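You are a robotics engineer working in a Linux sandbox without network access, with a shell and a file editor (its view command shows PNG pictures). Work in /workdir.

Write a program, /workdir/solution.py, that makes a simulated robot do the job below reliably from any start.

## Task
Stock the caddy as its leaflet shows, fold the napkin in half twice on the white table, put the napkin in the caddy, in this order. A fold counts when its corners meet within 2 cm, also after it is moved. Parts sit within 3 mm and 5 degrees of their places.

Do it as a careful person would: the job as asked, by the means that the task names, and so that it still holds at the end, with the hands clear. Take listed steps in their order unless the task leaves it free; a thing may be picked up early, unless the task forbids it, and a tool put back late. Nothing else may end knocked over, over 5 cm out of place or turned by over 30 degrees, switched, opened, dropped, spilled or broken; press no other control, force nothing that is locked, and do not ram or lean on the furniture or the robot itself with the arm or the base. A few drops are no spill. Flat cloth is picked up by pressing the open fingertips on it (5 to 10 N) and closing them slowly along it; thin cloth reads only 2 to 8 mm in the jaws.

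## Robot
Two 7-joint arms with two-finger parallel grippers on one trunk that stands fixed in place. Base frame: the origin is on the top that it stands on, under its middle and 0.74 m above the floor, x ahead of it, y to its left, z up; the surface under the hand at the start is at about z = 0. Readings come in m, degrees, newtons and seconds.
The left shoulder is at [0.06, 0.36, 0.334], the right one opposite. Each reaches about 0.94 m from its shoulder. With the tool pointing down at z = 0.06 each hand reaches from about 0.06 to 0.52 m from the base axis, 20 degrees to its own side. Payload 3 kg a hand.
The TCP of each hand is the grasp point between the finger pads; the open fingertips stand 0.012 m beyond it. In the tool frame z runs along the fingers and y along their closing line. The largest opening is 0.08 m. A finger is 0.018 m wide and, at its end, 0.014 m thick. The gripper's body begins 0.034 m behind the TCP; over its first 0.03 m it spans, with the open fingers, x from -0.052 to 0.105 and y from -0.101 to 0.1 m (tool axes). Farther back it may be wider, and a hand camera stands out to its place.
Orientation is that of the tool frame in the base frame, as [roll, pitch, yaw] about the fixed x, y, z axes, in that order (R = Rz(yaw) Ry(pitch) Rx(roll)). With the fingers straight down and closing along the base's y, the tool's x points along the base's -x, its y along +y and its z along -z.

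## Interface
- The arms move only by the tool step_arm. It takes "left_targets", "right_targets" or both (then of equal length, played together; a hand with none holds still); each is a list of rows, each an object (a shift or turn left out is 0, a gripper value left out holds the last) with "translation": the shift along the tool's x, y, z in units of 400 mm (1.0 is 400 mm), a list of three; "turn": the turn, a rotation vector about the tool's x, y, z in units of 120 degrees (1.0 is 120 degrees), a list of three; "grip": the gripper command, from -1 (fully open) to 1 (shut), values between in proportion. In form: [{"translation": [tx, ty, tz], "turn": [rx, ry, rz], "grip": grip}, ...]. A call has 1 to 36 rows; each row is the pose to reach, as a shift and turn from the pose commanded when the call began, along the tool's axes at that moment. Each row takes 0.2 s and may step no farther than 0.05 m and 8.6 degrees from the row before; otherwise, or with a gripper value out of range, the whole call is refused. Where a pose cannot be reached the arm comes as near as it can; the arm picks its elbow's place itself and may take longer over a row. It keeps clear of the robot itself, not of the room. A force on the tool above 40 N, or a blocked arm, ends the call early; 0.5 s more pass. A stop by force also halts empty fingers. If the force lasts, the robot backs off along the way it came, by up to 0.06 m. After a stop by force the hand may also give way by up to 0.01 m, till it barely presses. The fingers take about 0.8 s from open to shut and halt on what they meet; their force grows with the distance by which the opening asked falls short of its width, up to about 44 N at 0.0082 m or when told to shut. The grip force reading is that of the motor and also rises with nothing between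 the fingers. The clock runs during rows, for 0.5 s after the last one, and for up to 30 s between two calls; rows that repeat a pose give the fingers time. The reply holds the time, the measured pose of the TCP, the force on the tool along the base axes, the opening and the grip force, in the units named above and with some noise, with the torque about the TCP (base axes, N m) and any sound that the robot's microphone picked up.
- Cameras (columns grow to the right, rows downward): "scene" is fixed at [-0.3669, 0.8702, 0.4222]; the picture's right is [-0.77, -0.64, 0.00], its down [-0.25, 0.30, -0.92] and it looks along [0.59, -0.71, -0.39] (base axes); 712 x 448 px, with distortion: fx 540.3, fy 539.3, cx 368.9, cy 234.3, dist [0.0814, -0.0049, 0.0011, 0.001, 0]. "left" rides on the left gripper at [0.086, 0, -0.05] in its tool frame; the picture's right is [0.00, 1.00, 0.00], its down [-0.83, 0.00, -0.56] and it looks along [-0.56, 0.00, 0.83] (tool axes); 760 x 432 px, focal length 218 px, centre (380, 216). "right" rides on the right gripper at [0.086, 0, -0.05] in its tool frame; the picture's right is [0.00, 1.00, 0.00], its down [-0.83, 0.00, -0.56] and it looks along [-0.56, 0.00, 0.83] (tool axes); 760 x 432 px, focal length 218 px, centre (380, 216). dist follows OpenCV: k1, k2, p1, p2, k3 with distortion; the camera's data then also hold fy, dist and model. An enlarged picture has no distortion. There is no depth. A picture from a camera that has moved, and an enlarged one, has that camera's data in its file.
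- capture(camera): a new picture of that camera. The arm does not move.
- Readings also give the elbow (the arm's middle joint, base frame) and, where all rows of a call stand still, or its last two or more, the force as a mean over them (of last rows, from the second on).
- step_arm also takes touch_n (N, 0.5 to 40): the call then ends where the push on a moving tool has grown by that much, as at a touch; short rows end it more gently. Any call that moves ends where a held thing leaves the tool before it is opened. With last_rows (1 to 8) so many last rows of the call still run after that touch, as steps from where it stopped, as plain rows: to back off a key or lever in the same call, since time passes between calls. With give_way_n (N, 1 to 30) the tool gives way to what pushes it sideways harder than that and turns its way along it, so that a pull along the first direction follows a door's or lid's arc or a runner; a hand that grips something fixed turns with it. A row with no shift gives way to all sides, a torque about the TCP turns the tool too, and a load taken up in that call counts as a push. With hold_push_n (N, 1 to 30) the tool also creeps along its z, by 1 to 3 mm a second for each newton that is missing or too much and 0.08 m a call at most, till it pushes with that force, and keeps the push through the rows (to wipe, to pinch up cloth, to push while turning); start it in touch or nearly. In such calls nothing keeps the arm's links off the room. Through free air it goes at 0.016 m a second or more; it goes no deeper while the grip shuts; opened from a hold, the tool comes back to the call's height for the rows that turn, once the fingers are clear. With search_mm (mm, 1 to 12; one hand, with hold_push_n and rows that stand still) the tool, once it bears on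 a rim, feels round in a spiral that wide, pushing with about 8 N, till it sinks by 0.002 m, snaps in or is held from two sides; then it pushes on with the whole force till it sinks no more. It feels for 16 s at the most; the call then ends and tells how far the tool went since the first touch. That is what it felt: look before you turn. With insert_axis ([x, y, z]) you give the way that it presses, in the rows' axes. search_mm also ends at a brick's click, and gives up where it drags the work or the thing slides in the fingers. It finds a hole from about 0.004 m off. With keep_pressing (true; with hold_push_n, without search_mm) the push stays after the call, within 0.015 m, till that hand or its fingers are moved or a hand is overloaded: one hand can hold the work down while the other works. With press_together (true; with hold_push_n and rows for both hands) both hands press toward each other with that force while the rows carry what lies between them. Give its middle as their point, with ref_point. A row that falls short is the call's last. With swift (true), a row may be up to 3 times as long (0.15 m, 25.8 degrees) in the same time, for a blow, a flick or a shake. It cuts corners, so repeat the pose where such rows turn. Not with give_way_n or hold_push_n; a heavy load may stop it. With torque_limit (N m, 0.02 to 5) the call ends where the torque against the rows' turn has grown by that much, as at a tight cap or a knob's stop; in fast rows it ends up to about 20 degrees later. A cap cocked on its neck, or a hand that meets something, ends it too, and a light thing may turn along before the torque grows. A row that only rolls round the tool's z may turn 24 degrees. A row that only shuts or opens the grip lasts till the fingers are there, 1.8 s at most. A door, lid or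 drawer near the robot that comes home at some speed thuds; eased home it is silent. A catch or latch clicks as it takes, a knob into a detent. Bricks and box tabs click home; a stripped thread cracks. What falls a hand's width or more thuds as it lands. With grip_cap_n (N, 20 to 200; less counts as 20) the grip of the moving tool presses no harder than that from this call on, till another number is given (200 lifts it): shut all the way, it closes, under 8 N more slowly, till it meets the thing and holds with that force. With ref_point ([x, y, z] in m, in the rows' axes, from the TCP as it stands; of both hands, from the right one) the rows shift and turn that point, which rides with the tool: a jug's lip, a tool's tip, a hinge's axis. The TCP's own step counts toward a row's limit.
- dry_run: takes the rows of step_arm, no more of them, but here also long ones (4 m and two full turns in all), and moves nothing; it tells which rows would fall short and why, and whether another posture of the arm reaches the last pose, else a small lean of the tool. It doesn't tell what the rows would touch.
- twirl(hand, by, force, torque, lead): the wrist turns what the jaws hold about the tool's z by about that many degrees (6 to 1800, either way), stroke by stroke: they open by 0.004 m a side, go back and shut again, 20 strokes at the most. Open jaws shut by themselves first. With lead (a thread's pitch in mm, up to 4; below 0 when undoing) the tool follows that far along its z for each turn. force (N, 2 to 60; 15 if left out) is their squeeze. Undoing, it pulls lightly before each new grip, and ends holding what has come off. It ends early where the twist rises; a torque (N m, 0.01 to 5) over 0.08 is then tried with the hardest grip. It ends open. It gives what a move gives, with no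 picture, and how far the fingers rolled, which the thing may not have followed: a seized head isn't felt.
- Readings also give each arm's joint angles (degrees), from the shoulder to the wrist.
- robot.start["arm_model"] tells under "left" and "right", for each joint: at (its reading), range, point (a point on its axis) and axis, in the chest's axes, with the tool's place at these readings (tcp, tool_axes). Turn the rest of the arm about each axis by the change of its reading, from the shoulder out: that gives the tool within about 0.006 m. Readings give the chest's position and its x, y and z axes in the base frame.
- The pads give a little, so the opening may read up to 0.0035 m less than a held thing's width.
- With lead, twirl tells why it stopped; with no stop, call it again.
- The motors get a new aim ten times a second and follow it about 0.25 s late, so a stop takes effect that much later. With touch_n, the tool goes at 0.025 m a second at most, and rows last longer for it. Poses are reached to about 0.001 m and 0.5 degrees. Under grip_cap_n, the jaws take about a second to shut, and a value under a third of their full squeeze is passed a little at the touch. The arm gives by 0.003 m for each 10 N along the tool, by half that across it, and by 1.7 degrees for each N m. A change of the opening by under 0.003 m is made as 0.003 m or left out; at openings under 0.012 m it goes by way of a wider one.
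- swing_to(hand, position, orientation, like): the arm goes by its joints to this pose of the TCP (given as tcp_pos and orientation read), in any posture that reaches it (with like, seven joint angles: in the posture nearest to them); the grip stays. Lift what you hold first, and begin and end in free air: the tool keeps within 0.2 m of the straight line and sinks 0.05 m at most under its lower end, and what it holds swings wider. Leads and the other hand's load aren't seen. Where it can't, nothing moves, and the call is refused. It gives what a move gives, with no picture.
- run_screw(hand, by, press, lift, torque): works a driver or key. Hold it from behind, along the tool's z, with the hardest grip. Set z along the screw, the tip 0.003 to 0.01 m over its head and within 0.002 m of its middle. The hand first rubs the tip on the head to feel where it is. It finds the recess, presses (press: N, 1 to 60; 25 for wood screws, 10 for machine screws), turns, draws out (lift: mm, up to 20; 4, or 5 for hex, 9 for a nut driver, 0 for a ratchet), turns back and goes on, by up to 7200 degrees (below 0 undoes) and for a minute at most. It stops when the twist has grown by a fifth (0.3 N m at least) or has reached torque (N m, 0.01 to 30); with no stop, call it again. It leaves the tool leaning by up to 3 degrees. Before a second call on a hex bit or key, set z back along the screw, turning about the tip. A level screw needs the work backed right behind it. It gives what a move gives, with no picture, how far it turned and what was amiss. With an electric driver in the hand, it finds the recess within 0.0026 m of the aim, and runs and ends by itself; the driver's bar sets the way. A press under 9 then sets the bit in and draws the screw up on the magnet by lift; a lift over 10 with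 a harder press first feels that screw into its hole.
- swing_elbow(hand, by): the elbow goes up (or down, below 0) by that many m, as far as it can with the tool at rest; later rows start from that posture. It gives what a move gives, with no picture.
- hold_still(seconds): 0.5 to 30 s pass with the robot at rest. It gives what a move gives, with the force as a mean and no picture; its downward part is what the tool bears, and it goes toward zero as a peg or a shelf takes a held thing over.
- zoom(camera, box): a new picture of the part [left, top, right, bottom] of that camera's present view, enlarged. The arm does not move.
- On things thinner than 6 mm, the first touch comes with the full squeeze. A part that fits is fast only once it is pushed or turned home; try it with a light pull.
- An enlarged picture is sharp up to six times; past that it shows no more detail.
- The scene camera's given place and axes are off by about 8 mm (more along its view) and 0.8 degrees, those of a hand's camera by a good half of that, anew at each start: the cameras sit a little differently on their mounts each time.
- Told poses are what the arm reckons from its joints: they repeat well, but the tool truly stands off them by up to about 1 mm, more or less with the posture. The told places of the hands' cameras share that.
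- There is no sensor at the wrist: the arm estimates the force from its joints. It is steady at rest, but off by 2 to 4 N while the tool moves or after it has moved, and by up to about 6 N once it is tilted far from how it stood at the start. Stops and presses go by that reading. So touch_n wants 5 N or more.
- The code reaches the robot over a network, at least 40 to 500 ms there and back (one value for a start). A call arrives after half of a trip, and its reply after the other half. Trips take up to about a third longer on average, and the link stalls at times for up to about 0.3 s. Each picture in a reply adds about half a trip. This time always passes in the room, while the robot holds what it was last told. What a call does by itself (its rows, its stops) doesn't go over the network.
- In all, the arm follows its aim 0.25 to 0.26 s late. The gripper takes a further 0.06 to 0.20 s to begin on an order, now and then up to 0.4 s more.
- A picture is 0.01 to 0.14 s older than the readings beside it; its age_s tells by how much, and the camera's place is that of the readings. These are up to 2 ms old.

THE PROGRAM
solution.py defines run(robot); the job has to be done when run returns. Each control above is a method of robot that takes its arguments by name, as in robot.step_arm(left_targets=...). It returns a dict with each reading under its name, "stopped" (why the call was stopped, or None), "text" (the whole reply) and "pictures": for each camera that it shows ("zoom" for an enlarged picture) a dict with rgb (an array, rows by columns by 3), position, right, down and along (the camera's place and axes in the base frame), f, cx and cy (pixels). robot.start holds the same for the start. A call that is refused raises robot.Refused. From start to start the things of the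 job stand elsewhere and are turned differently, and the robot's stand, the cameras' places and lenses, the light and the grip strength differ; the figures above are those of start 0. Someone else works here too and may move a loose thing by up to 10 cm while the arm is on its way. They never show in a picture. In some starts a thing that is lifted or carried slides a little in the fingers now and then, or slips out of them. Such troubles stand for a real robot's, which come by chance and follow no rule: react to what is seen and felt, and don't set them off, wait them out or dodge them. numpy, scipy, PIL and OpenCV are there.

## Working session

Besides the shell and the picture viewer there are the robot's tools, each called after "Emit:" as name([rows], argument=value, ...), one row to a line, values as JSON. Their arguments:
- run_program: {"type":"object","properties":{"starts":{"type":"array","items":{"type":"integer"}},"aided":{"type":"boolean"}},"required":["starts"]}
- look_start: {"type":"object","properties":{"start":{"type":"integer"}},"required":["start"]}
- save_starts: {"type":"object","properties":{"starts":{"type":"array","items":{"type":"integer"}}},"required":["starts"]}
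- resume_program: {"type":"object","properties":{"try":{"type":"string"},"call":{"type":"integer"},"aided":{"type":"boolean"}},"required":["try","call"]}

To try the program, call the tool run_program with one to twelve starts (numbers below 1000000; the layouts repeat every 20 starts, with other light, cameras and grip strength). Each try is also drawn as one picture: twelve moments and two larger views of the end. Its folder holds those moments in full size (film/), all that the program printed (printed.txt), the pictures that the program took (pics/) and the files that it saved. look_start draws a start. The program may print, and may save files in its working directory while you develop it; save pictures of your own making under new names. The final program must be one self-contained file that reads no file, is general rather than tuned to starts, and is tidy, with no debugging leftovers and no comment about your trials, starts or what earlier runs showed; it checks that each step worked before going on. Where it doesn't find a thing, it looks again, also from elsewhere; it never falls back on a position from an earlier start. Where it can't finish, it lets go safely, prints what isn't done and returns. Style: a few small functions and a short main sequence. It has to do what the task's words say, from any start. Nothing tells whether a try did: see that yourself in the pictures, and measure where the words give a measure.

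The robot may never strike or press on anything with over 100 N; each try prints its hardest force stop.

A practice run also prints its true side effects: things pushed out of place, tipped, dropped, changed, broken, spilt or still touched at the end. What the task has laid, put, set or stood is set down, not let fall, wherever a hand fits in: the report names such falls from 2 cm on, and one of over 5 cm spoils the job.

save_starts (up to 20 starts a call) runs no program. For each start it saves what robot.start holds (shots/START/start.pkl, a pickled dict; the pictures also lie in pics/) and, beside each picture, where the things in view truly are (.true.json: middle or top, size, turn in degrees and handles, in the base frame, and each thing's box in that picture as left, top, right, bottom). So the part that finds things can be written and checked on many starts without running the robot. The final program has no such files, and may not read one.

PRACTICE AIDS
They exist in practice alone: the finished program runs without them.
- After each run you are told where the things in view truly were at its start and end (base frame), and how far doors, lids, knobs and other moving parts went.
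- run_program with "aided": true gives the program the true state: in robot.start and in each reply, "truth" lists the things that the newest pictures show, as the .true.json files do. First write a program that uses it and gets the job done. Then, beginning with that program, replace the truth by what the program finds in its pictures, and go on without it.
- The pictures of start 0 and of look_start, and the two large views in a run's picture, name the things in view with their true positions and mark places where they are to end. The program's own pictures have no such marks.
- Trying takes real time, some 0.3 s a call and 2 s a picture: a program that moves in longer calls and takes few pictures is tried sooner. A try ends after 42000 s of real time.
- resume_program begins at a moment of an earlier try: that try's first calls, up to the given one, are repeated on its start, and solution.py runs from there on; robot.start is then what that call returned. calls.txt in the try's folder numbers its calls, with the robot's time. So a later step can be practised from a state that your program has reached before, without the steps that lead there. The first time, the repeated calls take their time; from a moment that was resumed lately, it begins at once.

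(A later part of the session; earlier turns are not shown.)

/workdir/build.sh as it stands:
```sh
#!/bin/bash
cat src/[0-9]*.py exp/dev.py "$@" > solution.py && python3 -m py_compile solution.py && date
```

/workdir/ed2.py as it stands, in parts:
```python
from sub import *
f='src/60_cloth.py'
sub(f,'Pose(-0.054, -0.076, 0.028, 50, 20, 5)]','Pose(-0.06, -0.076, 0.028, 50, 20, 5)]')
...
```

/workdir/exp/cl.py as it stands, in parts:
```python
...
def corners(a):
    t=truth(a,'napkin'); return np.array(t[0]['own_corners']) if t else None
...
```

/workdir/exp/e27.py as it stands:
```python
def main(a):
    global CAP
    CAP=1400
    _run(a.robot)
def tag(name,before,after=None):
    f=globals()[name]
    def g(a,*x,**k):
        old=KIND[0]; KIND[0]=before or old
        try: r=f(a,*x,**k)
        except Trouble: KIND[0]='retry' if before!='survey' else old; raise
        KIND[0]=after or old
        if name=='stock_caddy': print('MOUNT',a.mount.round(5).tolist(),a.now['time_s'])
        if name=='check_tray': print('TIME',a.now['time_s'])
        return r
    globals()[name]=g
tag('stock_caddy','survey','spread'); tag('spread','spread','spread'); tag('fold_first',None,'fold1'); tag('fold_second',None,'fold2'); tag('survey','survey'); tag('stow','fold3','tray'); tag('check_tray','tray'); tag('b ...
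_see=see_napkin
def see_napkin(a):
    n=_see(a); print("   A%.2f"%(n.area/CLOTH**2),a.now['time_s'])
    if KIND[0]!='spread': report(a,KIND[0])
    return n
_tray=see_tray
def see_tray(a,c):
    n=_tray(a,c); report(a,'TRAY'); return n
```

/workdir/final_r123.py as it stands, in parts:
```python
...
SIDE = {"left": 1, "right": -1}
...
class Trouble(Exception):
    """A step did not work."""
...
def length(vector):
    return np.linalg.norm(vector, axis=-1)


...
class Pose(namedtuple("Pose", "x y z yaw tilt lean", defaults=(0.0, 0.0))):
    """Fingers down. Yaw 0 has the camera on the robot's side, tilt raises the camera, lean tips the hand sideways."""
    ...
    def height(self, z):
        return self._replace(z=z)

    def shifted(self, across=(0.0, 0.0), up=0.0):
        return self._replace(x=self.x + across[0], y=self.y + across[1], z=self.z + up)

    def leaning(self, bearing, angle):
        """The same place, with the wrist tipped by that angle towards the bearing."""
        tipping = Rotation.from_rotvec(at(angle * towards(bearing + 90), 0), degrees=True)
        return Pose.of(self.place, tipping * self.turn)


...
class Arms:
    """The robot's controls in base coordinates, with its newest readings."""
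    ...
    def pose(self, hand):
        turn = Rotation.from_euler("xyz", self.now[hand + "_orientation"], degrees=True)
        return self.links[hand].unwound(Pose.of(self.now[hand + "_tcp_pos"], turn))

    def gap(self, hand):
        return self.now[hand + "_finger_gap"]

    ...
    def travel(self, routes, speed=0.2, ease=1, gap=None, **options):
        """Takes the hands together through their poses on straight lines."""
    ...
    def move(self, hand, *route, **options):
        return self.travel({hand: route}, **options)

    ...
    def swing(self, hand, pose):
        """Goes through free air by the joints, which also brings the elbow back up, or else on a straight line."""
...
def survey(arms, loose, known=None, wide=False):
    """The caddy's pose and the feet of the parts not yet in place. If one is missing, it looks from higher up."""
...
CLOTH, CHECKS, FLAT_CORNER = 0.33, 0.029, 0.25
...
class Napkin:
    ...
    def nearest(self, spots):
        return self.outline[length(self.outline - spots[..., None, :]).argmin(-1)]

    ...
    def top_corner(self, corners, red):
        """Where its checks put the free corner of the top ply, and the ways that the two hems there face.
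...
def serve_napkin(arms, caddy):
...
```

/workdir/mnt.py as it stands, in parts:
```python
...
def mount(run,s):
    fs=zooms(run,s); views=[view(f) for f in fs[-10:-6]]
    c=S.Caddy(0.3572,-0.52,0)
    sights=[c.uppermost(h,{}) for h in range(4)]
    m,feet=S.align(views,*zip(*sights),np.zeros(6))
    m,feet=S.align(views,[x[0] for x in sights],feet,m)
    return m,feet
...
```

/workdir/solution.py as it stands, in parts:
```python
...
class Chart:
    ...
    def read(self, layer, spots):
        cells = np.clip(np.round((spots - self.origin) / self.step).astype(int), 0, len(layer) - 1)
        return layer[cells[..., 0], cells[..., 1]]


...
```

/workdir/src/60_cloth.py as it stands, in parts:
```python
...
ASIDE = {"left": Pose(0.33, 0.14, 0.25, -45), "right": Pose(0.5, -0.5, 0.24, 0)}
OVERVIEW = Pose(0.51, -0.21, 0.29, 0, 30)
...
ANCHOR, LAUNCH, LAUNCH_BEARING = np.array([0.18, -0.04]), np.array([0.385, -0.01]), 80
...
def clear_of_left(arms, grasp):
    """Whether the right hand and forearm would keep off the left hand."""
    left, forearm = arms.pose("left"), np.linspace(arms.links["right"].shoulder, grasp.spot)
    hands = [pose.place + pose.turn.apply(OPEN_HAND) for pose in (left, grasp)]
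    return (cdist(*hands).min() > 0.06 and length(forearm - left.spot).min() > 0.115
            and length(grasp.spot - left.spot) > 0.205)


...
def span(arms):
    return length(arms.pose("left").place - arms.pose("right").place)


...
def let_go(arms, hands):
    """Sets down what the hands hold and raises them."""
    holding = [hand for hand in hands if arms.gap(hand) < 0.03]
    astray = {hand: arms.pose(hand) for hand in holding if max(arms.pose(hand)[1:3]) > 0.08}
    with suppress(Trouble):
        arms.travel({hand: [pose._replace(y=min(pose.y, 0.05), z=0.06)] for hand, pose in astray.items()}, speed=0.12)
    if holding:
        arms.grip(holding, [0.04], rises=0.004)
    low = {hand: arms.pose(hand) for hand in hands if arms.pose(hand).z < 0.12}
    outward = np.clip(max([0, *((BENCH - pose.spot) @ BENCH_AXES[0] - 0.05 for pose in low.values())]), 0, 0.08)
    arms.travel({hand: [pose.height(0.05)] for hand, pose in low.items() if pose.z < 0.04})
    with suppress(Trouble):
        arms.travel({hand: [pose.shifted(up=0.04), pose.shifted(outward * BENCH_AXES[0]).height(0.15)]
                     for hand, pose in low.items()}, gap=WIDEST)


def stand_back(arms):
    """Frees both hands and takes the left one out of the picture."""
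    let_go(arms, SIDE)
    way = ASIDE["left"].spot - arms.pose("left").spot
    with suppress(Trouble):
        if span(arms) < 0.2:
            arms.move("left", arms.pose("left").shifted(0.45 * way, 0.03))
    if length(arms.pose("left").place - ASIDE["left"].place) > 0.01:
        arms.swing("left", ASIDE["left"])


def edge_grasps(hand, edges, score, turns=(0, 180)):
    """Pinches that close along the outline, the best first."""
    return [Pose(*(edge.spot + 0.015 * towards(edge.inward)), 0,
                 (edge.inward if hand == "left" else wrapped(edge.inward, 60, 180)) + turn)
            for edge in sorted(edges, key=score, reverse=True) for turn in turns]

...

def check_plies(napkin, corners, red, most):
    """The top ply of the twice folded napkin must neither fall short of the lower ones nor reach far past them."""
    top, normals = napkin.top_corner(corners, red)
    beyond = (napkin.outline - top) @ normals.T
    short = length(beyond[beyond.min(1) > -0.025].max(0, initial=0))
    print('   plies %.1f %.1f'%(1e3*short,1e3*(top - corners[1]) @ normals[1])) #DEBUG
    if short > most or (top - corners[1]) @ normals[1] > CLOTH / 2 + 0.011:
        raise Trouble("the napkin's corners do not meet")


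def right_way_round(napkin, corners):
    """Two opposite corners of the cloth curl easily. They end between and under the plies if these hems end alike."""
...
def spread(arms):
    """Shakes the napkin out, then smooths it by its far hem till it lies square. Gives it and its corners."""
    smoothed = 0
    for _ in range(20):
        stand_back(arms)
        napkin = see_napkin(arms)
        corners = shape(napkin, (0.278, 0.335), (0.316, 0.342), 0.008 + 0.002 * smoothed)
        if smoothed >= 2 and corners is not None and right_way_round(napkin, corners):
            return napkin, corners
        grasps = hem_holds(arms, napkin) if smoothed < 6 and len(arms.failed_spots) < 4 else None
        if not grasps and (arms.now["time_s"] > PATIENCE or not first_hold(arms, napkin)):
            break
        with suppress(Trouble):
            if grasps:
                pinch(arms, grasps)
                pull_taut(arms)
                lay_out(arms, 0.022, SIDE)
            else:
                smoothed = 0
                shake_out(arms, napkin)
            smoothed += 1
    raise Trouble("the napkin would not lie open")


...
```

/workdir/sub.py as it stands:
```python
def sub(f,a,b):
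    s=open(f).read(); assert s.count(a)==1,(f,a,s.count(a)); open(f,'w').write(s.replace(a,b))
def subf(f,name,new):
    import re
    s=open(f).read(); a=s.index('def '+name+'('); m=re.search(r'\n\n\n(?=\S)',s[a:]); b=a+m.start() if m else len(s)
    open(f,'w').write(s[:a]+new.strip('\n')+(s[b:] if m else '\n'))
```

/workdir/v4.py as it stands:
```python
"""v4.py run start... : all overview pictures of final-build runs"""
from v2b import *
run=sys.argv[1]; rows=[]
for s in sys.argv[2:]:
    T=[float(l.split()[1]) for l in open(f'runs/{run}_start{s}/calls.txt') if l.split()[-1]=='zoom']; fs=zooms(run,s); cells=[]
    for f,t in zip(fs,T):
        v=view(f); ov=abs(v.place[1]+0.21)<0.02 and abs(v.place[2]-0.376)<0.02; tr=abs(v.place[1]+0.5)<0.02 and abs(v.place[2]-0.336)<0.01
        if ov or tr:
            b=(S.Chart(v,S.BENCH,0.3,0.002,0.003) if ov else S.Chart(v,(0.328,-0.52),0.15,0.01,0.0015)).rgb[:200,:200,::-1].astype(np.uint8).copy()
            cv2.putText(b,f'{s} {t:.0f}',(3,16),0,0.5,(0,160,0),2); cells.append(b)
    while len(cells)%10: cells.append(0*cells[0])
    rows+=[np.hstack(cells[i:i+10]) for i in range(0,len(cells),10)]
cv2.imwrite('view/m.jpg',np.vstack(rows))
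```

```bash
cd /workdir && cat > ed3.py <<'EOF'
from sub import *
f='src/60_cloth.py'
subf(f,'stand_back','''
def stand_back(arms):
    """Frees both hands and takes the left one out of the picture. If it cannot go, the right one makes way first."""
    let_go(arms, SIDE)
    way = ASIDE["left"].spot - arms.pose("left").spot
    if length(way) < 0.01:
        return
    with suppress(Trouble):
        if span(arms) < 0.2:
            arms.move("left", arms.pose("left").shifted(0.45 * way, 0.03))
    with suppress(Trouble):
        return arms.swing("left", ASIDE["left"])
    with suppress(Trouble):
        arms.swing("right", OVERVIEW)
    arms.swing("left", ASIDE["left"])
''')
sub(f,'(0.278, 0.335), (0.316, 0.342)','(0.29 - 0.006 * smoothed, 0.335), (0.316, 0.342)')
subf(f,'check_plies','''
def check_plies(napkin, corners, red, most):
    """The top ply of the twice folded napkin must not fall short of the lower ones, overshoot them or lie askew."""
    top, normals = napkin.top_corner(corners, red)
    beyond = (napkin.outline - top) @ normals.T
    short = length(beyond[beyond.min(1) > -0.025].max(0, initial=0))
    notch = length(napkin.nearest(corners[2]) - corners[2])
    print('   plies %.1f %.1f %.1f'%(1e3*short,1e3*notch,1e3*(top - corners[1]) @ normals[1])) #DEBUG
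    if max(short, notch) > most or (top - corners[1]) @ normals[1] > CLOTH / 2 + 0.011:
        raise Trouble("the napkin's corners do not meet")
''')
EOF
python3 ed3.py; cat exp/dev.py; cat > exp/r3.py <<'EOF'
def st(a,tag):
    for h in SIDE: print('  ',tag,h,np.round(a.pose(h),3).tolist(),np.round(a.now[h+'_joint angles']).astype(int).tolist(),a.now[h+'_elbow'],a.gap(h))
_call=Arms.call
def call(self,name,**k):
    try: return _call(self,name,**k)
    except Trouble as t: print('   REFUSED',k.get('hand'),t); raise
Arms.call=call
def main(a):
    global CAP
    CAP=1e9
    st(a,'start'); print(a.links['left'].model['range'].tolist())
    try: stand_back(a)
    except Trouble as t: print('TROUBLE',t)
    st(a,'after')
    for x,y,yaw in [(0.46,0.1,-60),(0.42,0.11,100),(0.48,0.0,-90),(0.48,0.0,90),(0.4,0.12,30),(0.45,-0.15,60)]:
        print('CASE',x,y,yaw)
        try:
            a.swing('right',OVERVIEW); a.swing('left',Pose(0.25,0.0,0.15,-45)); a.move('left',Pose(*ANCHOR,0.05,-10).leaning(90,10))
            g=Pose(x,y,0,yaw); print('   workable',clear_of_left(a,g))
            if not clear_of_left(a,g): stand_back(a); continue
            a.swing('right',g.height(0.13)); a.move('right',g.height(0.045))
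        except Trouble as t: print('SETUP',t)
        try: stand_back(a)
        except Trouble as t: print('TROUBLE',t); st(a,'stuck')
EOF
./build.sh exp/cl.py exp/r3.py; sed -n 1,400p runs/123_start137/calls.txt | awk '$2>700 && $2<742' | tr '\n' ';'
```

```text
import time, pickle
from itertools import combinations
np.set_printoptions(precision=4, suppress=True, linewidth=200)
LOG=[]
_call=Arms.call
STD=('time_s','left_','right_','chest','left j','right j')
def _dbg(self,name,**kw):
    if self.now['time_s']>CAP: raise RuntimeError('cap')
    r=_call(self,name,**kw)
    LOG.append((name,kw,{k:v for k,v in self.now.items() if k not in('pictures','arm_model')}))
    if name in('step_arm','hold_still','swing_to','swing_elbow') and VERB:
        hs=[h for h in SIDE if h+'_targets' in kw or kw.get('hand')==h] or SIDE
        extra=' | '.join(l for l in r['text'].split('\n') if not l.startswith(STD))
        opt={k:v for k,v in kw.items() if 'targets' not in k and k not in('position','orientation','like','hand','insert_axis')}
        print(f"#{len(LOG)} t={r['time_s']}",*[f"{h[0]} {self.pose(h).place} {np.round(self.pose(h)[3:]).astype(int)} F{r[h+'_ft_force']} g{self.gap(h)}/{r[h+'_grasp_force']}" for h in hs],opt or '',extra[:170])
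    return r
Arms.call=_dbg
VERB=False
Trouble.__init__=lambda s,m:(print('TROUBLE',m),Exception.__init__(s,m))[1]
CAP=200
def dump():
    pickle.dump(LOG,open('log.pkl','wb'))
def truth(arms,name):
    return [t for t in arms.now.get('truth',[]) if t['name']==name]
_run=globals().get("run")
def run(robot):
    t=time.time()
    try: main(Arms(robot))
    except Exception as e:
        import traceback; print('EXC',repr(e),[(f.name,f.lineno) for f in traceback.extract_tb(e.__traceback__)])
    finally:
        dump(); print('real',time.time()-t, time.strftime('%H:%M:%S')); print('.\n'*3+' '*2500)
KEYS= [(0.5487, -0.1106, 0.3148), (0.5551, -0.0698, 0.2702), (0.5526, -0.0891, 0.3403), (0.5119, -0.0772, 0.2455), (0.6273, -0.0347, 0.3399), (0.5533, -0.0859, 0.2898), (0.4854, -0.0008, 0.3099), (0.5508, -0.1007, 0.2924), (0.5492, -0.1087, 0.2578), (0.5919, -0.1164, 0.2392), (0.5491, -0.1075, 0.2732), (0.5564, -0.0925, 0.2858), (0.4851, -0.0014, 0.3195), (0.5563, -0.06, 0.2754), (0.567, -0.0413, 0.3465), (0.4853, -0.0061, 0.2427), (0.523, -0.022, 0.3162), (0.5816, -0.1031, 0.344), (0.5497, -0.1054, 0.3307), (0.55, -0.1029, 0.328)]
def which(a):
    d=np.linalg.norm(np.array(KEYS)-a.pose('left').place,axis=1)
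    return int(d.argmin()) if d.min()<0.002 else None
META=[]
def note(a,kind,part=None):
    META.append((len(LOG),kind,part,a.now.get('truth'))); pickle.dump(META,open('meta.pkl','wb'))

def P(*v): return np.array(v,float)
def nap(a):
    t=truth(a,'napkin')
    if t:
        c=np.array(t[0]['own_corners'])
        print('   napkin',t[0]['own_corners'],t[0]['lies_open'],t[0]['top_z'])
        return c
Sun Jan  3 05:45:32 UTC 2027
384 701.6 s swing_to;385 701.7 s zoom;386 704.1 s swing_to;387 708.1 s swing_to;388 709.3 s step_arm;389 710.2 s step_arm;390 714.4 s step_arm;391 716.5 s step_arm;392 720.9 s step_arm;393 722.1 s step_arm;394 723.5 s step_arm;395 725.6 s step_arm;396 728.0 s step_arm;397 729.9 s step_arm;398 732.3 s step_arm;399 734.3 s step_arm;400 735.5 s step_arm;
```

```bash
cd /workdir && python3 - <<'EOF'
s=open('exp/r3.py').read()
a=s.index('_call=Arms.call'); b=s.index('def main')
open('exp/r3.py','w').write(s[:a]+s[b:])
EOF
./build.sh exp/cl.py exp/r3.py; tail -25 solution.py
```

```text
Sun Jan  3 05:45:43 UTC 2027

def cz(a,tag):
    t=truth(a,'napkin')
    if t: c=np.array(t[0]['own_corners']); print('  ',tag,str(vu(c)).replace(', ',','),np.round(1000*c[:,2]).astype(int),t[0]['top_z'])
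def report(a,tag):
    cz(a,tag); gaps(corners(a),tag)
def st(a,tag):
    for h in SIDE: print('  ',tag,h,np.round(a.pose(h),3).tolist(),np.round(a.now[h+'_joint angles']).astype(int).tolist(),a.now[h+'_elbow'],a.gap(h))
def main(a):
    global CAP
    CAP=1e9
    st(a,'start'); print(a.links['left'].model['range'].tolist())
    try: stand_back(a)
    except Trouble as t: print('TROUBLE',t)
    st(a,'after')
    for x,y,yaw in [(0.46,0.1,-60),(0.42,0.11,100),(0.48,0.0,-90),(0.48,0.0,90),(0.4,0.12,30),(0.45,-0.15,60)]:
        print('CASE',x,y,yaw)
        try:
            a.swing('right',OVERVIEW); a.swing('left',Pose(0.25,0.0,0.15,-45)); a.move('left',Pose(*ANCHOR,0.05,-10).leaning(90,10))
            g=Pose(x,y,0,yaw); print('   workable',clear_of_left(a,g))
            if not clear_of_left(a,g): stand_back(a); continue
            a.swing('right',g.height(0.13)); a.move('right',g.height(0.045))
        except Trouble as t: print('SETUP',t)
        try: stand_back(a)
        except Trouble as t: print('TROUBLE',t); st(a,'stuck')
```

Emit:
resume_program(try="123_start135", call=286, aided=true)

```text
start 135: the program ran to its end; ended at 682 s after 45 calls; force stops 0; side effects: none; picture: runs/124_start135/film.png
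truly, at the start (base frame, m): white salt shaker middle [0.402, -0.447, 0.04], turned 90.0 degrees; black pepper shaker middle [0.402, -0.52, 0.04], turned 90.0 degrees; hot sauce bottle middle [0.402, -0.593, 0.064], turned -90.0 degrees; honey pot middle [0.328, -0.56, 0.031], turned 90.0 degrees; honey pot lid middle [0.328, -0.48, 0.021], turned 90.0 degrees; steel shaker cap middle [0.254, -0.447, 0.014], turned 90.0 degrees; steel shaker cap middle [0.254, -0.52, 0.014], turned 90.0 degrees; black sauce cap middle [0.254, -0.593, 0.015], turned 90.0 degrees; napkin middle [0.411, -0.239, 0.024], its own corners [[0.364, -0.354, 0.004], [0.411, -0.261, 0.001], [0.502, -0.132, 0.001], [0.342, -0.228, 0.006]], 22% lying open; white table top [0.365, -0.085, 0.0], turned -90.0 degrees; caddy top [0.328, -0.52, 0.006], turned -90.0 degrees; wooden table caddy middle [0.357, -0.52, 0.011], turned -90.0 degrees; leaflet middle [0.673, 0.241, 0.133], turned -88.0 degrees
truly, at the end (base frame, m): white salt shaker middle [0.477, -0.432, 0.04], turned 90.0 degrees; black pepper shaker middle [0.478, -0.49, 0.04], turned 91.0 degrees; hot sauce bottle middle [0.478, -0.548, 0.064], turned -90.0 degrees; honey pot middle [0.477, -0.607, 0.031], turned 90.0 degrees; honey pot lid middle [0.477, -0.607, 0.065], turned 90.0 degrees; steel shaker cap middle [0.477, -0.432, 0.072], turned 90.0 degrees; steel shaker cap middle [0.478, -0.49, 0.072], turned 89.0 degrees; black sauce cap middle [0.478, -0.548, 0.115], turned 90.0 degrees; napkin middle [0.333, -0.126, 0.003], its own corners [[0.383, -0.245, 0.003], [0.511, -0.253, 0.001], [0.431, 0.067, 0.004], [0.173, 0.013, 0.007]], 74% lying open; white table top [0.365, -0.085, 0.0], turned -90.0 degrees; caddy top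 [0.328, -0.52, 0.006], turned -90.0 degrees; blue shorts middle [0.334, 0.352, 0.04], its own corners (two of the hem, then the upper outer ends) [[0.391, 0.168, 0.034], [0.407, 0.186, 0.042], [0.487, 0.3, 0.033], [0.487, 0.289, 0.042]], the middle of its top edge [0.495, 0.48, 0.048], 33% lying open; folded beige shorts middle [0.346, 0.325, 0.024], turned -89.0 degrees; folded grey shorts middle [0.338, 0.322, 0.008], turned -91.0 degrees; leaflet middle [0.673, 0.241, 0.133], turned -88.0 degrees; wooden table caddy middle [0.357, -0.52, 0.011], turned -90.0 degrees
```

```bash
cd /workdir; cat runs/124_start135/printed.txt | cut -c1-400
```

```text
   start left [0.2, -0.026, 0.13, -10.5, -1.4, -9.7] [164, 12, -86, 157, 48, 19, 22] [0.0158, 0.261, 0.6421] 0.0799
   start right [0.428, 0.048, 0.15, 107.3, -0.1, 0.0] [34, 16, 14, 127, -6, 37, -55] [0.187, -0.2512, 0.6151] 0.0799
[[-164.0, 164.0], [-99.0, 99.0], [-164.0, 164.0], [6.0, 174.0], [-164.0, 164.0], [-33.0, 179.0], [-209.0, 119.0]]
TROUBLE swing_to was refused: it found no way there; nothing moved
   elbow left [164, 12, -86, 157, 49, 19, 22]
TROUBLE the left arm cannot make a move safely
   after left [0.33, 0.14, 0.25, -45.2, -0.2, -0.2] [39, -29, 1, 161, 1, 48, -6] [-0.004, 0.4101, 0.6499] 0.0799
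   after right [0.51, -0.21, 0.29, 0.1, 29.9, 0.1] [20, 8, -6, 113, 8, 89, 12] [0.179, -0.3241, 0.636] 0.0799
CASE 0.46 0.1 -60
   workable True
TROUBLE swing_to was refused: it found no way there; nothing moved
TROUBLE a move ended early: out of reach
CASE 0.42 0.11 100
   workable False
CASE 0.48 0.0 -90
   workable True
CASE 0.48 0.0 90
   workable True
CASE 0.4 0.12 30
   workable False
CASE 0.45 -0.15 60
   workable True
real 72.96251797676086 06:12:35
.
.
.
                                                                                                                                                                                                                                                                                                                                                                                                                
```

```bash
cd /workdir; python3 - <<'EOF'
from sub import *
f='src/60_cloth.py'
subf(f,'stand_back','''
def stand_back(arms):
    """Frees both hands and takes the left one out of the picture. The right one makes way where it has to."""
    let_go(arms, SIDE)
    way = ASIDE["left"].place - arms.pose("left").place
    if length(way) < 0.01:
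        return
    with suppress(Trouble):
        if span(arms) < 0.2:
            arms.move("left", arms.pose("left").shifted(0.45 * way, 0.03))
    with suppress(Trouble):
        if arms.pose("right").y < 0:
            return arms.swing("left", ASIDE["left"])
    with suppress(Trouble):
        arms.swing("right", OVERVIEW)
    arms.swing("left", ASIDE["left"])
''')
sub(f,'''    arms.travel({hand: [pose.height(0.05)] for hand, pose in low.items() if pose.z < 0.04})
    with suppress(Trouble):
''','''    with suppress(Trouble):
        arms.travel({hand: [pose.height(0.05)] for hand, pose in low.items() if pose.z < 0.04})
''')
EOF
```

```text
(no output)
```

```bash
cd /workdir && sed -n 1,122p src/35_partsight.py | grep -n "def \|mount"; grep -n "def survey" -A26 src/35_partsight.py src/40_stock.py; grep -n "def stock_caddy" -A25 src/40_stock.py
```

```text
3:def ring_scores(chart, radii):
15:def pinpoint(view, mark, foot, reach):
24:def search(views, mark, foot, reach, taken):
38:def rough_caddy(view):
52:def align(views, marks, feet, mount):
53:    """Finds how the camera sits on its mount and where the things stand, so that all views agree."""
61:        def misses(guess):
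64:                view.remount(guess[:6])
69:        guess = least_squares(misses, np.r_[mount, feet[:, :2].ravel()], loss="soft_l1", f_scale=0.0003).x
71:        mount, feet = guess[:6], np.c_[guess[6:].reshape(-1, 2), feet[:, 2]]
72:    return mount, feet
75:def find_caddy(arms):
78:        caddy = rough_caddy(View(arms.call("capture", camera="right")["pictures"]["right"], arms.mount))
84:def find_parts(views, caddy, loose, reach):
98:def look_round(arms, caddy, height=0.21, reach=0.19, turns=(120, 30, -60, -150)):
107:def survey(arms, loose, known=None, wide=False):
120:    arms.mount, feet = align(views, *zip(*sights), arms.mount)
src/35_partsight.py:107:def survey(arms, loose, known=None, wide=False):
src/35_partsight.py-108-    """The caddy's pose and the feet of the parts not yet in place. If one is missing, it looks from higher up."""
src/35_partsight.py-109-    caddy = find_caddy(arms)
src/35_partsight.py-110-    if known and length(caddy.corners - known.corners).max() < 0.03:
src/35_partsight.py-111-        caddy = known
src/35_partsight.py-112-    views = look_round(arms, caddy)
src/35_partsight.py-113-    found = None if wide else find_parts(views, caddy, loose, 0.19)
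src/35_partsight.py-114-    if found is None:
src/35_partsight.py-115-        views += look_round(arms, caddy, 0.26, 0.3, (-110, -20, 70, 150))
src/35_partsight.py-116-        found = find_parts(views, caddy, loose, 0.3)
src/35_partsight.py-117-    if found is None:
src/35_partsight.py-118-        raise Trouble("a part is nowhere to be seen standing")
src/35_partsight.py-119-    sights = [caddy.uppermost(hole, found) for hole in range(4)] + [(part.mark, found[part]) for part in found]
src/35_partsight.py-120-    arms.mount, feet = align(views, *zip(*sights), arms.mount)
src/35_partsight.py-121-    caddy = Caddy(*feet[:4, :2].mean(0), heading(feet[0] - feet[3]) - 90)
src/35_partsight.py-122-    return Caddy(*caddy.spot(-HOLES.mean(0)), caddy.angle), dict(zip(found, feet[4:]))
229:def stock_caddy(arms):
230-    caddy, loose = survey(arms, PARTS)
231-    for count, part in enumerate(PARTS):
232-        tried = []
233-        for tries_left in range(5, -1, -1):
234-            print(part.name,arms.now['time_s']) #DEBUG
235-            take_nearest_twin(part, caddy, loose)
236-            try:
237-                transfer(arms, part, caddy, loose, tried)
238-                break
239-            except Trouble:
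240-                arms.grip(["right"], [part.grip_width + 0.012])
241-                arms.move("right", arms.pose("right").height(0.2))
242-                if not tries_left:
243-                    raise
244-                caddy, loose = survey(arms, PARTS[count:], caddy, wide=tries_left % 2 == 0)
245-        loose.pop(part, None)
246-    return caddy
```

```bash
cd /workdir && cat > exp/r4.py <<'EOF'
_ct=check_tray; CNT=[0]
def check_tray(a,c,red):
    _ct(a,c,red); CNT[0]+=1
    if CNT[0]==1: raise Trouble('forced')
_sp=spread
def spread(a):
    r=_sp(a)
    if CNT[0]: raise RuntimeError('spread again ok')
    return r
def main(a):
    global CAP
    CAP=1500
    stand_back(a); caddy=survey(a,[])[0]; print('MOUNT',a.mount.round(5).tolist(),a.now['time_s'])
    serve_napkin(a,caddy)
EOF
./build.sh exp/cl.py exp/e27.py exp/r4.py
```

```text
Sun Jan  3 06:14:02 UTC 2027
```

Emit:
resume_program(try="123_start135", call=286, aided=true)

```text
start 135: the program ran to its end; ended at 1503 s after 385 calls; force stops 0; side effects: none; picture: runs/125_start135/film.png
truly, at the start (base frame, m): white salt shaker middle [0.402, -0.447, 0.04], turned 90.0 degrees; black pepper shaker middle [0.402, -0.52, 0.04], turned 90.0 degrees; hot sauce bottle middle [0.402, -0.593, 0.064], turned -90.0 degrees; honey pot middle [0.328, -0.56, 0.031], turned 90.0 degrees; honey pot lid middle [0.328, -0.48, 0.021], turned 90.0 degrees; steel shaker cap middle [0.254, -0.447, 0.014], turned 90.0 degrees; steel shaker cap middle [0.254, -0.52, 0.014], turned 90.0 degrees; black sauce cap middle [0.254, -0.593, 0.015], turned 90.0 degrees; napkin middle [0.411, -0.239, 0.024], its own corners [[0.364, -0.354, 0.004], [0.411, -0.261, 0.001], [0.502, -0.132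, 0.001], [0.342, -0.228, 0.006]], 22% lying open; white table top [0.365, -0.085, 0.0], turned -90.0 degrees; caddy top [0.328, -0.52, 0.006], turned -90.0 degrees; wooden table caddy middle [0.357, -0.52, 0.011], turned -90.0 degrees; leaflet middle [0.673, 0.241, 0.133], turned -88.0 degrees
truly, at the end (base frame, m): white salt shaker middle [0.477, -0.432, 0.04], turned 90.0 degrees; black pepper shaker middle [0.478, -0.49, 0.04], turned 91.0 degrees; hot sauce bottle middle [0.478, -0.548, 0.064], turned -90.0 degrees; honey pot middle [0.477, -0.607, 0.031], turned 90.0 degrees; honey pot lid middle [0.477, -0.607, 0.065], turned 90.0 degrees; steel shaker cap middle [0.477, -0.432, 0.072], turned 90.0 degrees; steel shaker cap middle [0.478, -0.49, 0.072], turned 89.0 degrees; black sauce cap middle [0.478, -0.548, 0.115], turned 90.0 degrees; napkin middle [0.361, 0.036, 0.018], its own corners [[0.274, 0.101, 0.015], [0.316, 0.058, 0.001], [0.432, -0.116, 0.006], [0.318, 0.092, 0.019]], 18% lying open; white table top [0.365, -0.085, 0.0], turned -90.0 degrees; caddy top [0.328, -0.52, 0.006], turned -90.0 degrees; wooden table caddy middle [0.357, -0.52, 0.011], turned -90.0 degrees; blue shorts middle [0.334, 0.352, 0.04], its own corners (two of the hem, then the upper outer ends) [[0.391, 0.168, 0.034], [0.407, 0.186, 0.042], [0.487, 0.3, 0.033], [0.487, 0.289, 0.042]], the middle of its top edge [0.495, 0.48, 0.048], 33% lying open; folded beige shorts middle [0.346, 0.325, 0.024], turned -89.0 degrees; folded grey shorts middle [0.338, 0.322, 0.008], turned -91.0 degrees; leaflet middle [0.673, 0.241, 0.133], turned -88.0 degrees
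```

```bash
cd /workdir; grep -v "^   T \|^\.$\|^ *$" runs/125_start135/printed.txt | cut -c1-200 | head -170; python3 v4.py 125 135
```

```text
MOUNT [0.00212, 0.00381, -0.0002, -0.0003, 0.00452, 0.00307] 617.3
   A0.75 621.6
   pinch ('left', [-37, 200], -77, 12, 0.0019, 30) 638
   A0.72 644.0
   pinch ('right', [110, 25], -13, 0, 0.0019, 35) 658
   taut 0.298 [-2, 4]
   A0.39 683.7
   pinch ('right', [-45, -11], 3, 31, 0.0019, 34) 696
   taut 0.262 [-4, 4]
   A0.58 732.3
   hem [61, -154] [51, 118] 272
   pinch ('right', [26, -140], -48, 0, 0.0022, 27) ('left', [16, 73], -48, 0, 0.0019, 35) 749
   taut 0.299 [-3, 3]
   A0.87 771.5
   shape [291, 317, 292, 332] [1, 3, 7, 1] 6 dg -18
   hem [148, -171] [149, 148] 318
   pinch ('right', [117, -151], -50, 0, 0.0019, 35) ('left', [118, 107], -50, 0, 0.0019, 27) 797
   taut 0.273 [-3, 3]
   A0.90 816.9
   shape [296, 331, 296, 331] [3, 1, 3, 3] 8 dg 2
   pinch ('right', [-2, -172], -50, 4, 0.0019, 35) ('left', [-2, 131], -50, 0, 0.0019, 35) 832
   landed [[72,140],[79,-192],[70,-193],[56,126]] [6 2 1 1] 0.027
   A0.51 852.8
   fold1 [[73,140],[78,-192],[69,-193],[56,126]] [7 2 1 1] 0.016
   GAPS fold1 {'03': 23, '12': 8}
   shape [166, 334, 164, 338] [2, 2, 3, 1] 4 dg 3
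   slid [-7, -22] [11, -49] 5
   A0.51 875.3
   fold1 [[76,120],[104,-211],[95,-213],[61,104]] [7 2 1 1] 0.015
   GAPS fold1 {'03': 22, '12': 8}
   shape [167, 334, 164, 331] [2, 4, 4, 0] 5 dg 4
   reshut [('right', 0.0059, 9.6), ('left', 0.0056, 1.2)]
   pinch ('right', [-37, -179], 44, 0, 0.0033, 34) ('left', [83, -173], 45, 33, 0.0033, 35) 896
   pinched [[79,116],[98,-172],[91,-173],[64,101]] [7 3 1 1] 0.021
   down [[81,115],[84,78],[77,78],[64,101]] [ 7 17 15  1] 0.035
   swept [[81,116],[84,124],[76,112],[64,101]] [ 1 17 22  1] 0.022
   brushed [[81,116],[84,129],[76,125],[64,101]] [ 1 12 15  1] 0.019
   brushed [[81,116],[84,131],[77,126],[64,101]] [ 1 11 14  1] 0.019
   A0.26 923.6
   fold2 [[81,116],[84,129],[77,126],[64,101]] [ 1 12 14  1] 0.019
   GAPS fold2 {'01': 17, '02': 16, '03': 22, '12': 7, '13': 35, '23': 30}
   shape [170, 168, 167, 163] [1, 4, 1, 1] 4 dg 3
   slid [4, 47] [84, 93] -7
   A0.26 948.4
   fold2 [[166,152],[171,165],[164,161],[149,139]] [ 1 12 15  1] 0.019
   GAPS fold2 {'01': 18, '02': 17, '03': 21, '12': 9, '13': 36, '23': 30}
   shape [170, 168, 168, 164] [1, 4, 1, 2] 4 dg 2
   plies 5.7 0.8 167.0
   A0.26 974.9
   fold3 [[166,152],[171,165],[164,161],[149,139]] [ 1 12 15  1] 0.019
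   GAPS fold3 {'01': 18, '02': 17, '03': 21, '12': 9, '13': 36, '23': 30}
   shape [171, 169, 167, 163] [0, 3, 0, 2] 5 dg 3
   pinch ('right', [3, 28], 80, 19, 0.0022, 35) 986
   pinch [[164,146],[164,159],[158,156],[145,134]] [ 2 13 14  1] 0.027
   GAPS pinch {'01': 17, '02': 16, '03': 22, '12': 6, '13': 33, '23': 28}
   gate [[-31,7],[-36,17],[-41,13],[-46,-10]] [ 2 13 14  1] 0.063
   GAPS gate {'01': 16, '02': 16, '03': 22, '12': 6, '13': 31, '23': 27}
   in [[-192,-201],[-195,-194],[-199,-197],[-188,-199]] [11 22 22  7] 0.041
   GAPS in {'01': 13, '02': 13, '03': 6, '12': 5, '13': 17, '23': 19}
   TRAY [[-192,-201],[-195,-194],[-199,-197],[-188,-199]] [10 22 21  7] 0.038
   GAPS TRAY {'01': 14, '02': 13, '03': 6, '12': 5, '13': 17, '23': 18}
   shape [157, 164, 174, 149] [1, 6, 1, 15] 11 dg 18
   plies 8.1 1.0 172.0
TIME 1004.6
TROUBLE forced
TROUBLE the napkin is not in sight
   TRAY [[-192,-201],[-195,-194],[-199,-197],[-188,-199]] [10 22 21  7] 0.038
   GAPS TRAY {'01': 14, '02': 13, '03': 6, '12': 5, '13': 17, '23': 18}
   pinch ('right', [-290, -272], -25, 34, 0.0019, 35) 1026
   A0.12 1039.3
   reshut [('left', 0.0067, 2.7)]
   pinch ('left', [10, -31], -233, 0, 0.0022, 35) 1061
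   A0.17 1078.9
TROUBLE the napkin cannot be handled where it lies
   A0.17 1080.7
TROUBLE the napkin cannot be handled where it lies
   A0.18 1090.2
   reshut [('left', 0.0056, 8.0)]
   pinch ('left', [45, 155], -102, 6, 0.0044, 35) 1113
TROUBLE the fingers have caught more than one ply
   A0.18 1121.8
   reshut [('left', 0.0107, 32.1)]
   reshut [('left', 0.0104, 34.9)]
   reshut [('left', 0.0096, 34.6)]
   pinch ('left', [99, 148], -214, -2, 0.0092, 35) 1153
TROUBLE the fingers have caught more than one ply
   A0.19 1165.0
TROUBLE the napkin would not lie open
   A0.19 1167.7
   fetch [[120,154],[103,133],[57,200],[7,220]] [ 1  1 23  1] 0.064
   GAPS fetch {'01': 27, '02': 81, '12': 84, '23': 58}
   A0.19 1169.5
   pinch ('left', [44, 157], -110, 7, 0.0033, 35) 1190
TROUBLE the fingers have caught more than one ply
   A0.19 1199.9
   pinch ('left', [94, 138], -227, 0, 0.0026, 35) 1219
TROUBLE the fingers have caught more than one ply
   A0.20 1230.8
TROUBLE the napkin would not lie open
   A0.20 1232.7
   fetch [[117,155],[104,133],[82,203],[8,213]] [ 1  1 30  1] 0.063
   GAPS fetch {'01': 25, '02': 66, '12': 78, '23': 80}
   A0.20 1234.7
   pinch ('left', [49, 150], -99, 4, 0.0026, 35) 1251
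TROUBLE the fingers have caught more than one ply
   A0.20 1260.0
   pinch ('left', [35, 202], -117, 36, 0.0026, 34) 1275
TROUBLE the fingers have caught more than one ply
   A0.20 1284.6
   pinch ('left', [130, 143], -201, 0, 0.0026, 35) 1303
TROUBLE the fingers have caught more than one ply
   A0.20 1314.2
TROUBLE the napkin would not lie open
   A0.20 1316.2
   fetch [[125,159],[112,134],[101,198],[14,210]] [ 1  1 32  1] 0.063
   GAPS fetch {'01': 27, '02': 55, '12': 72, '23': 92}
   A0.20 1318.1
   reshut [('left', 0.0056, 6.5)]
   pinch ('left', [137, 139], -202, 0, 0.0033, 35) 1343
TROUBLE the fingers have caught more than one ply
   A0.20 1354.7
   pinch ('left', [64, 144], -109, 1, 0.0022, 35) 1371
   A0.19 1386.1
TROUBLE the napkin cannot be handled where it lies
   A0.19 1388.0
TROUBLE the napkin cannot be handled where it lies
   A0.21 1397.3
   reshut [('left', 0.0063, 0.9)]
   reshut [('left', 0.0041, 11.2)]
   pinch ('left', [1, 132], -205, 0, 0.0037, 26) 1424
TROUBLE the fingers have caught more than one ply
   A0.21 1435.9
   pinch ('left', [53, 146], -220, -1, 0.0022, 35) 1453
   A0.17 1469.9
   pinch ('right', [82, 38], 32, 0, 0.003, 35) 1482
TROUBLE the fingers have caught more than one ply
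   A0.18 1490.1
TROUBLE the napkin cannot be handled where it lies
   A0.19 1499.9
EXC RuntimeError('cap') [('run', 1507), ('main', 1597), ('serve_napkin', 1452), ('fold_napkin', 1403), ('spread', 1590), ('g', 1568), ('spread', 1291), ('shake_out', 1186), ('pinch', 988), ('hover', 9
real 2237.6886479854584 06:51:33
```

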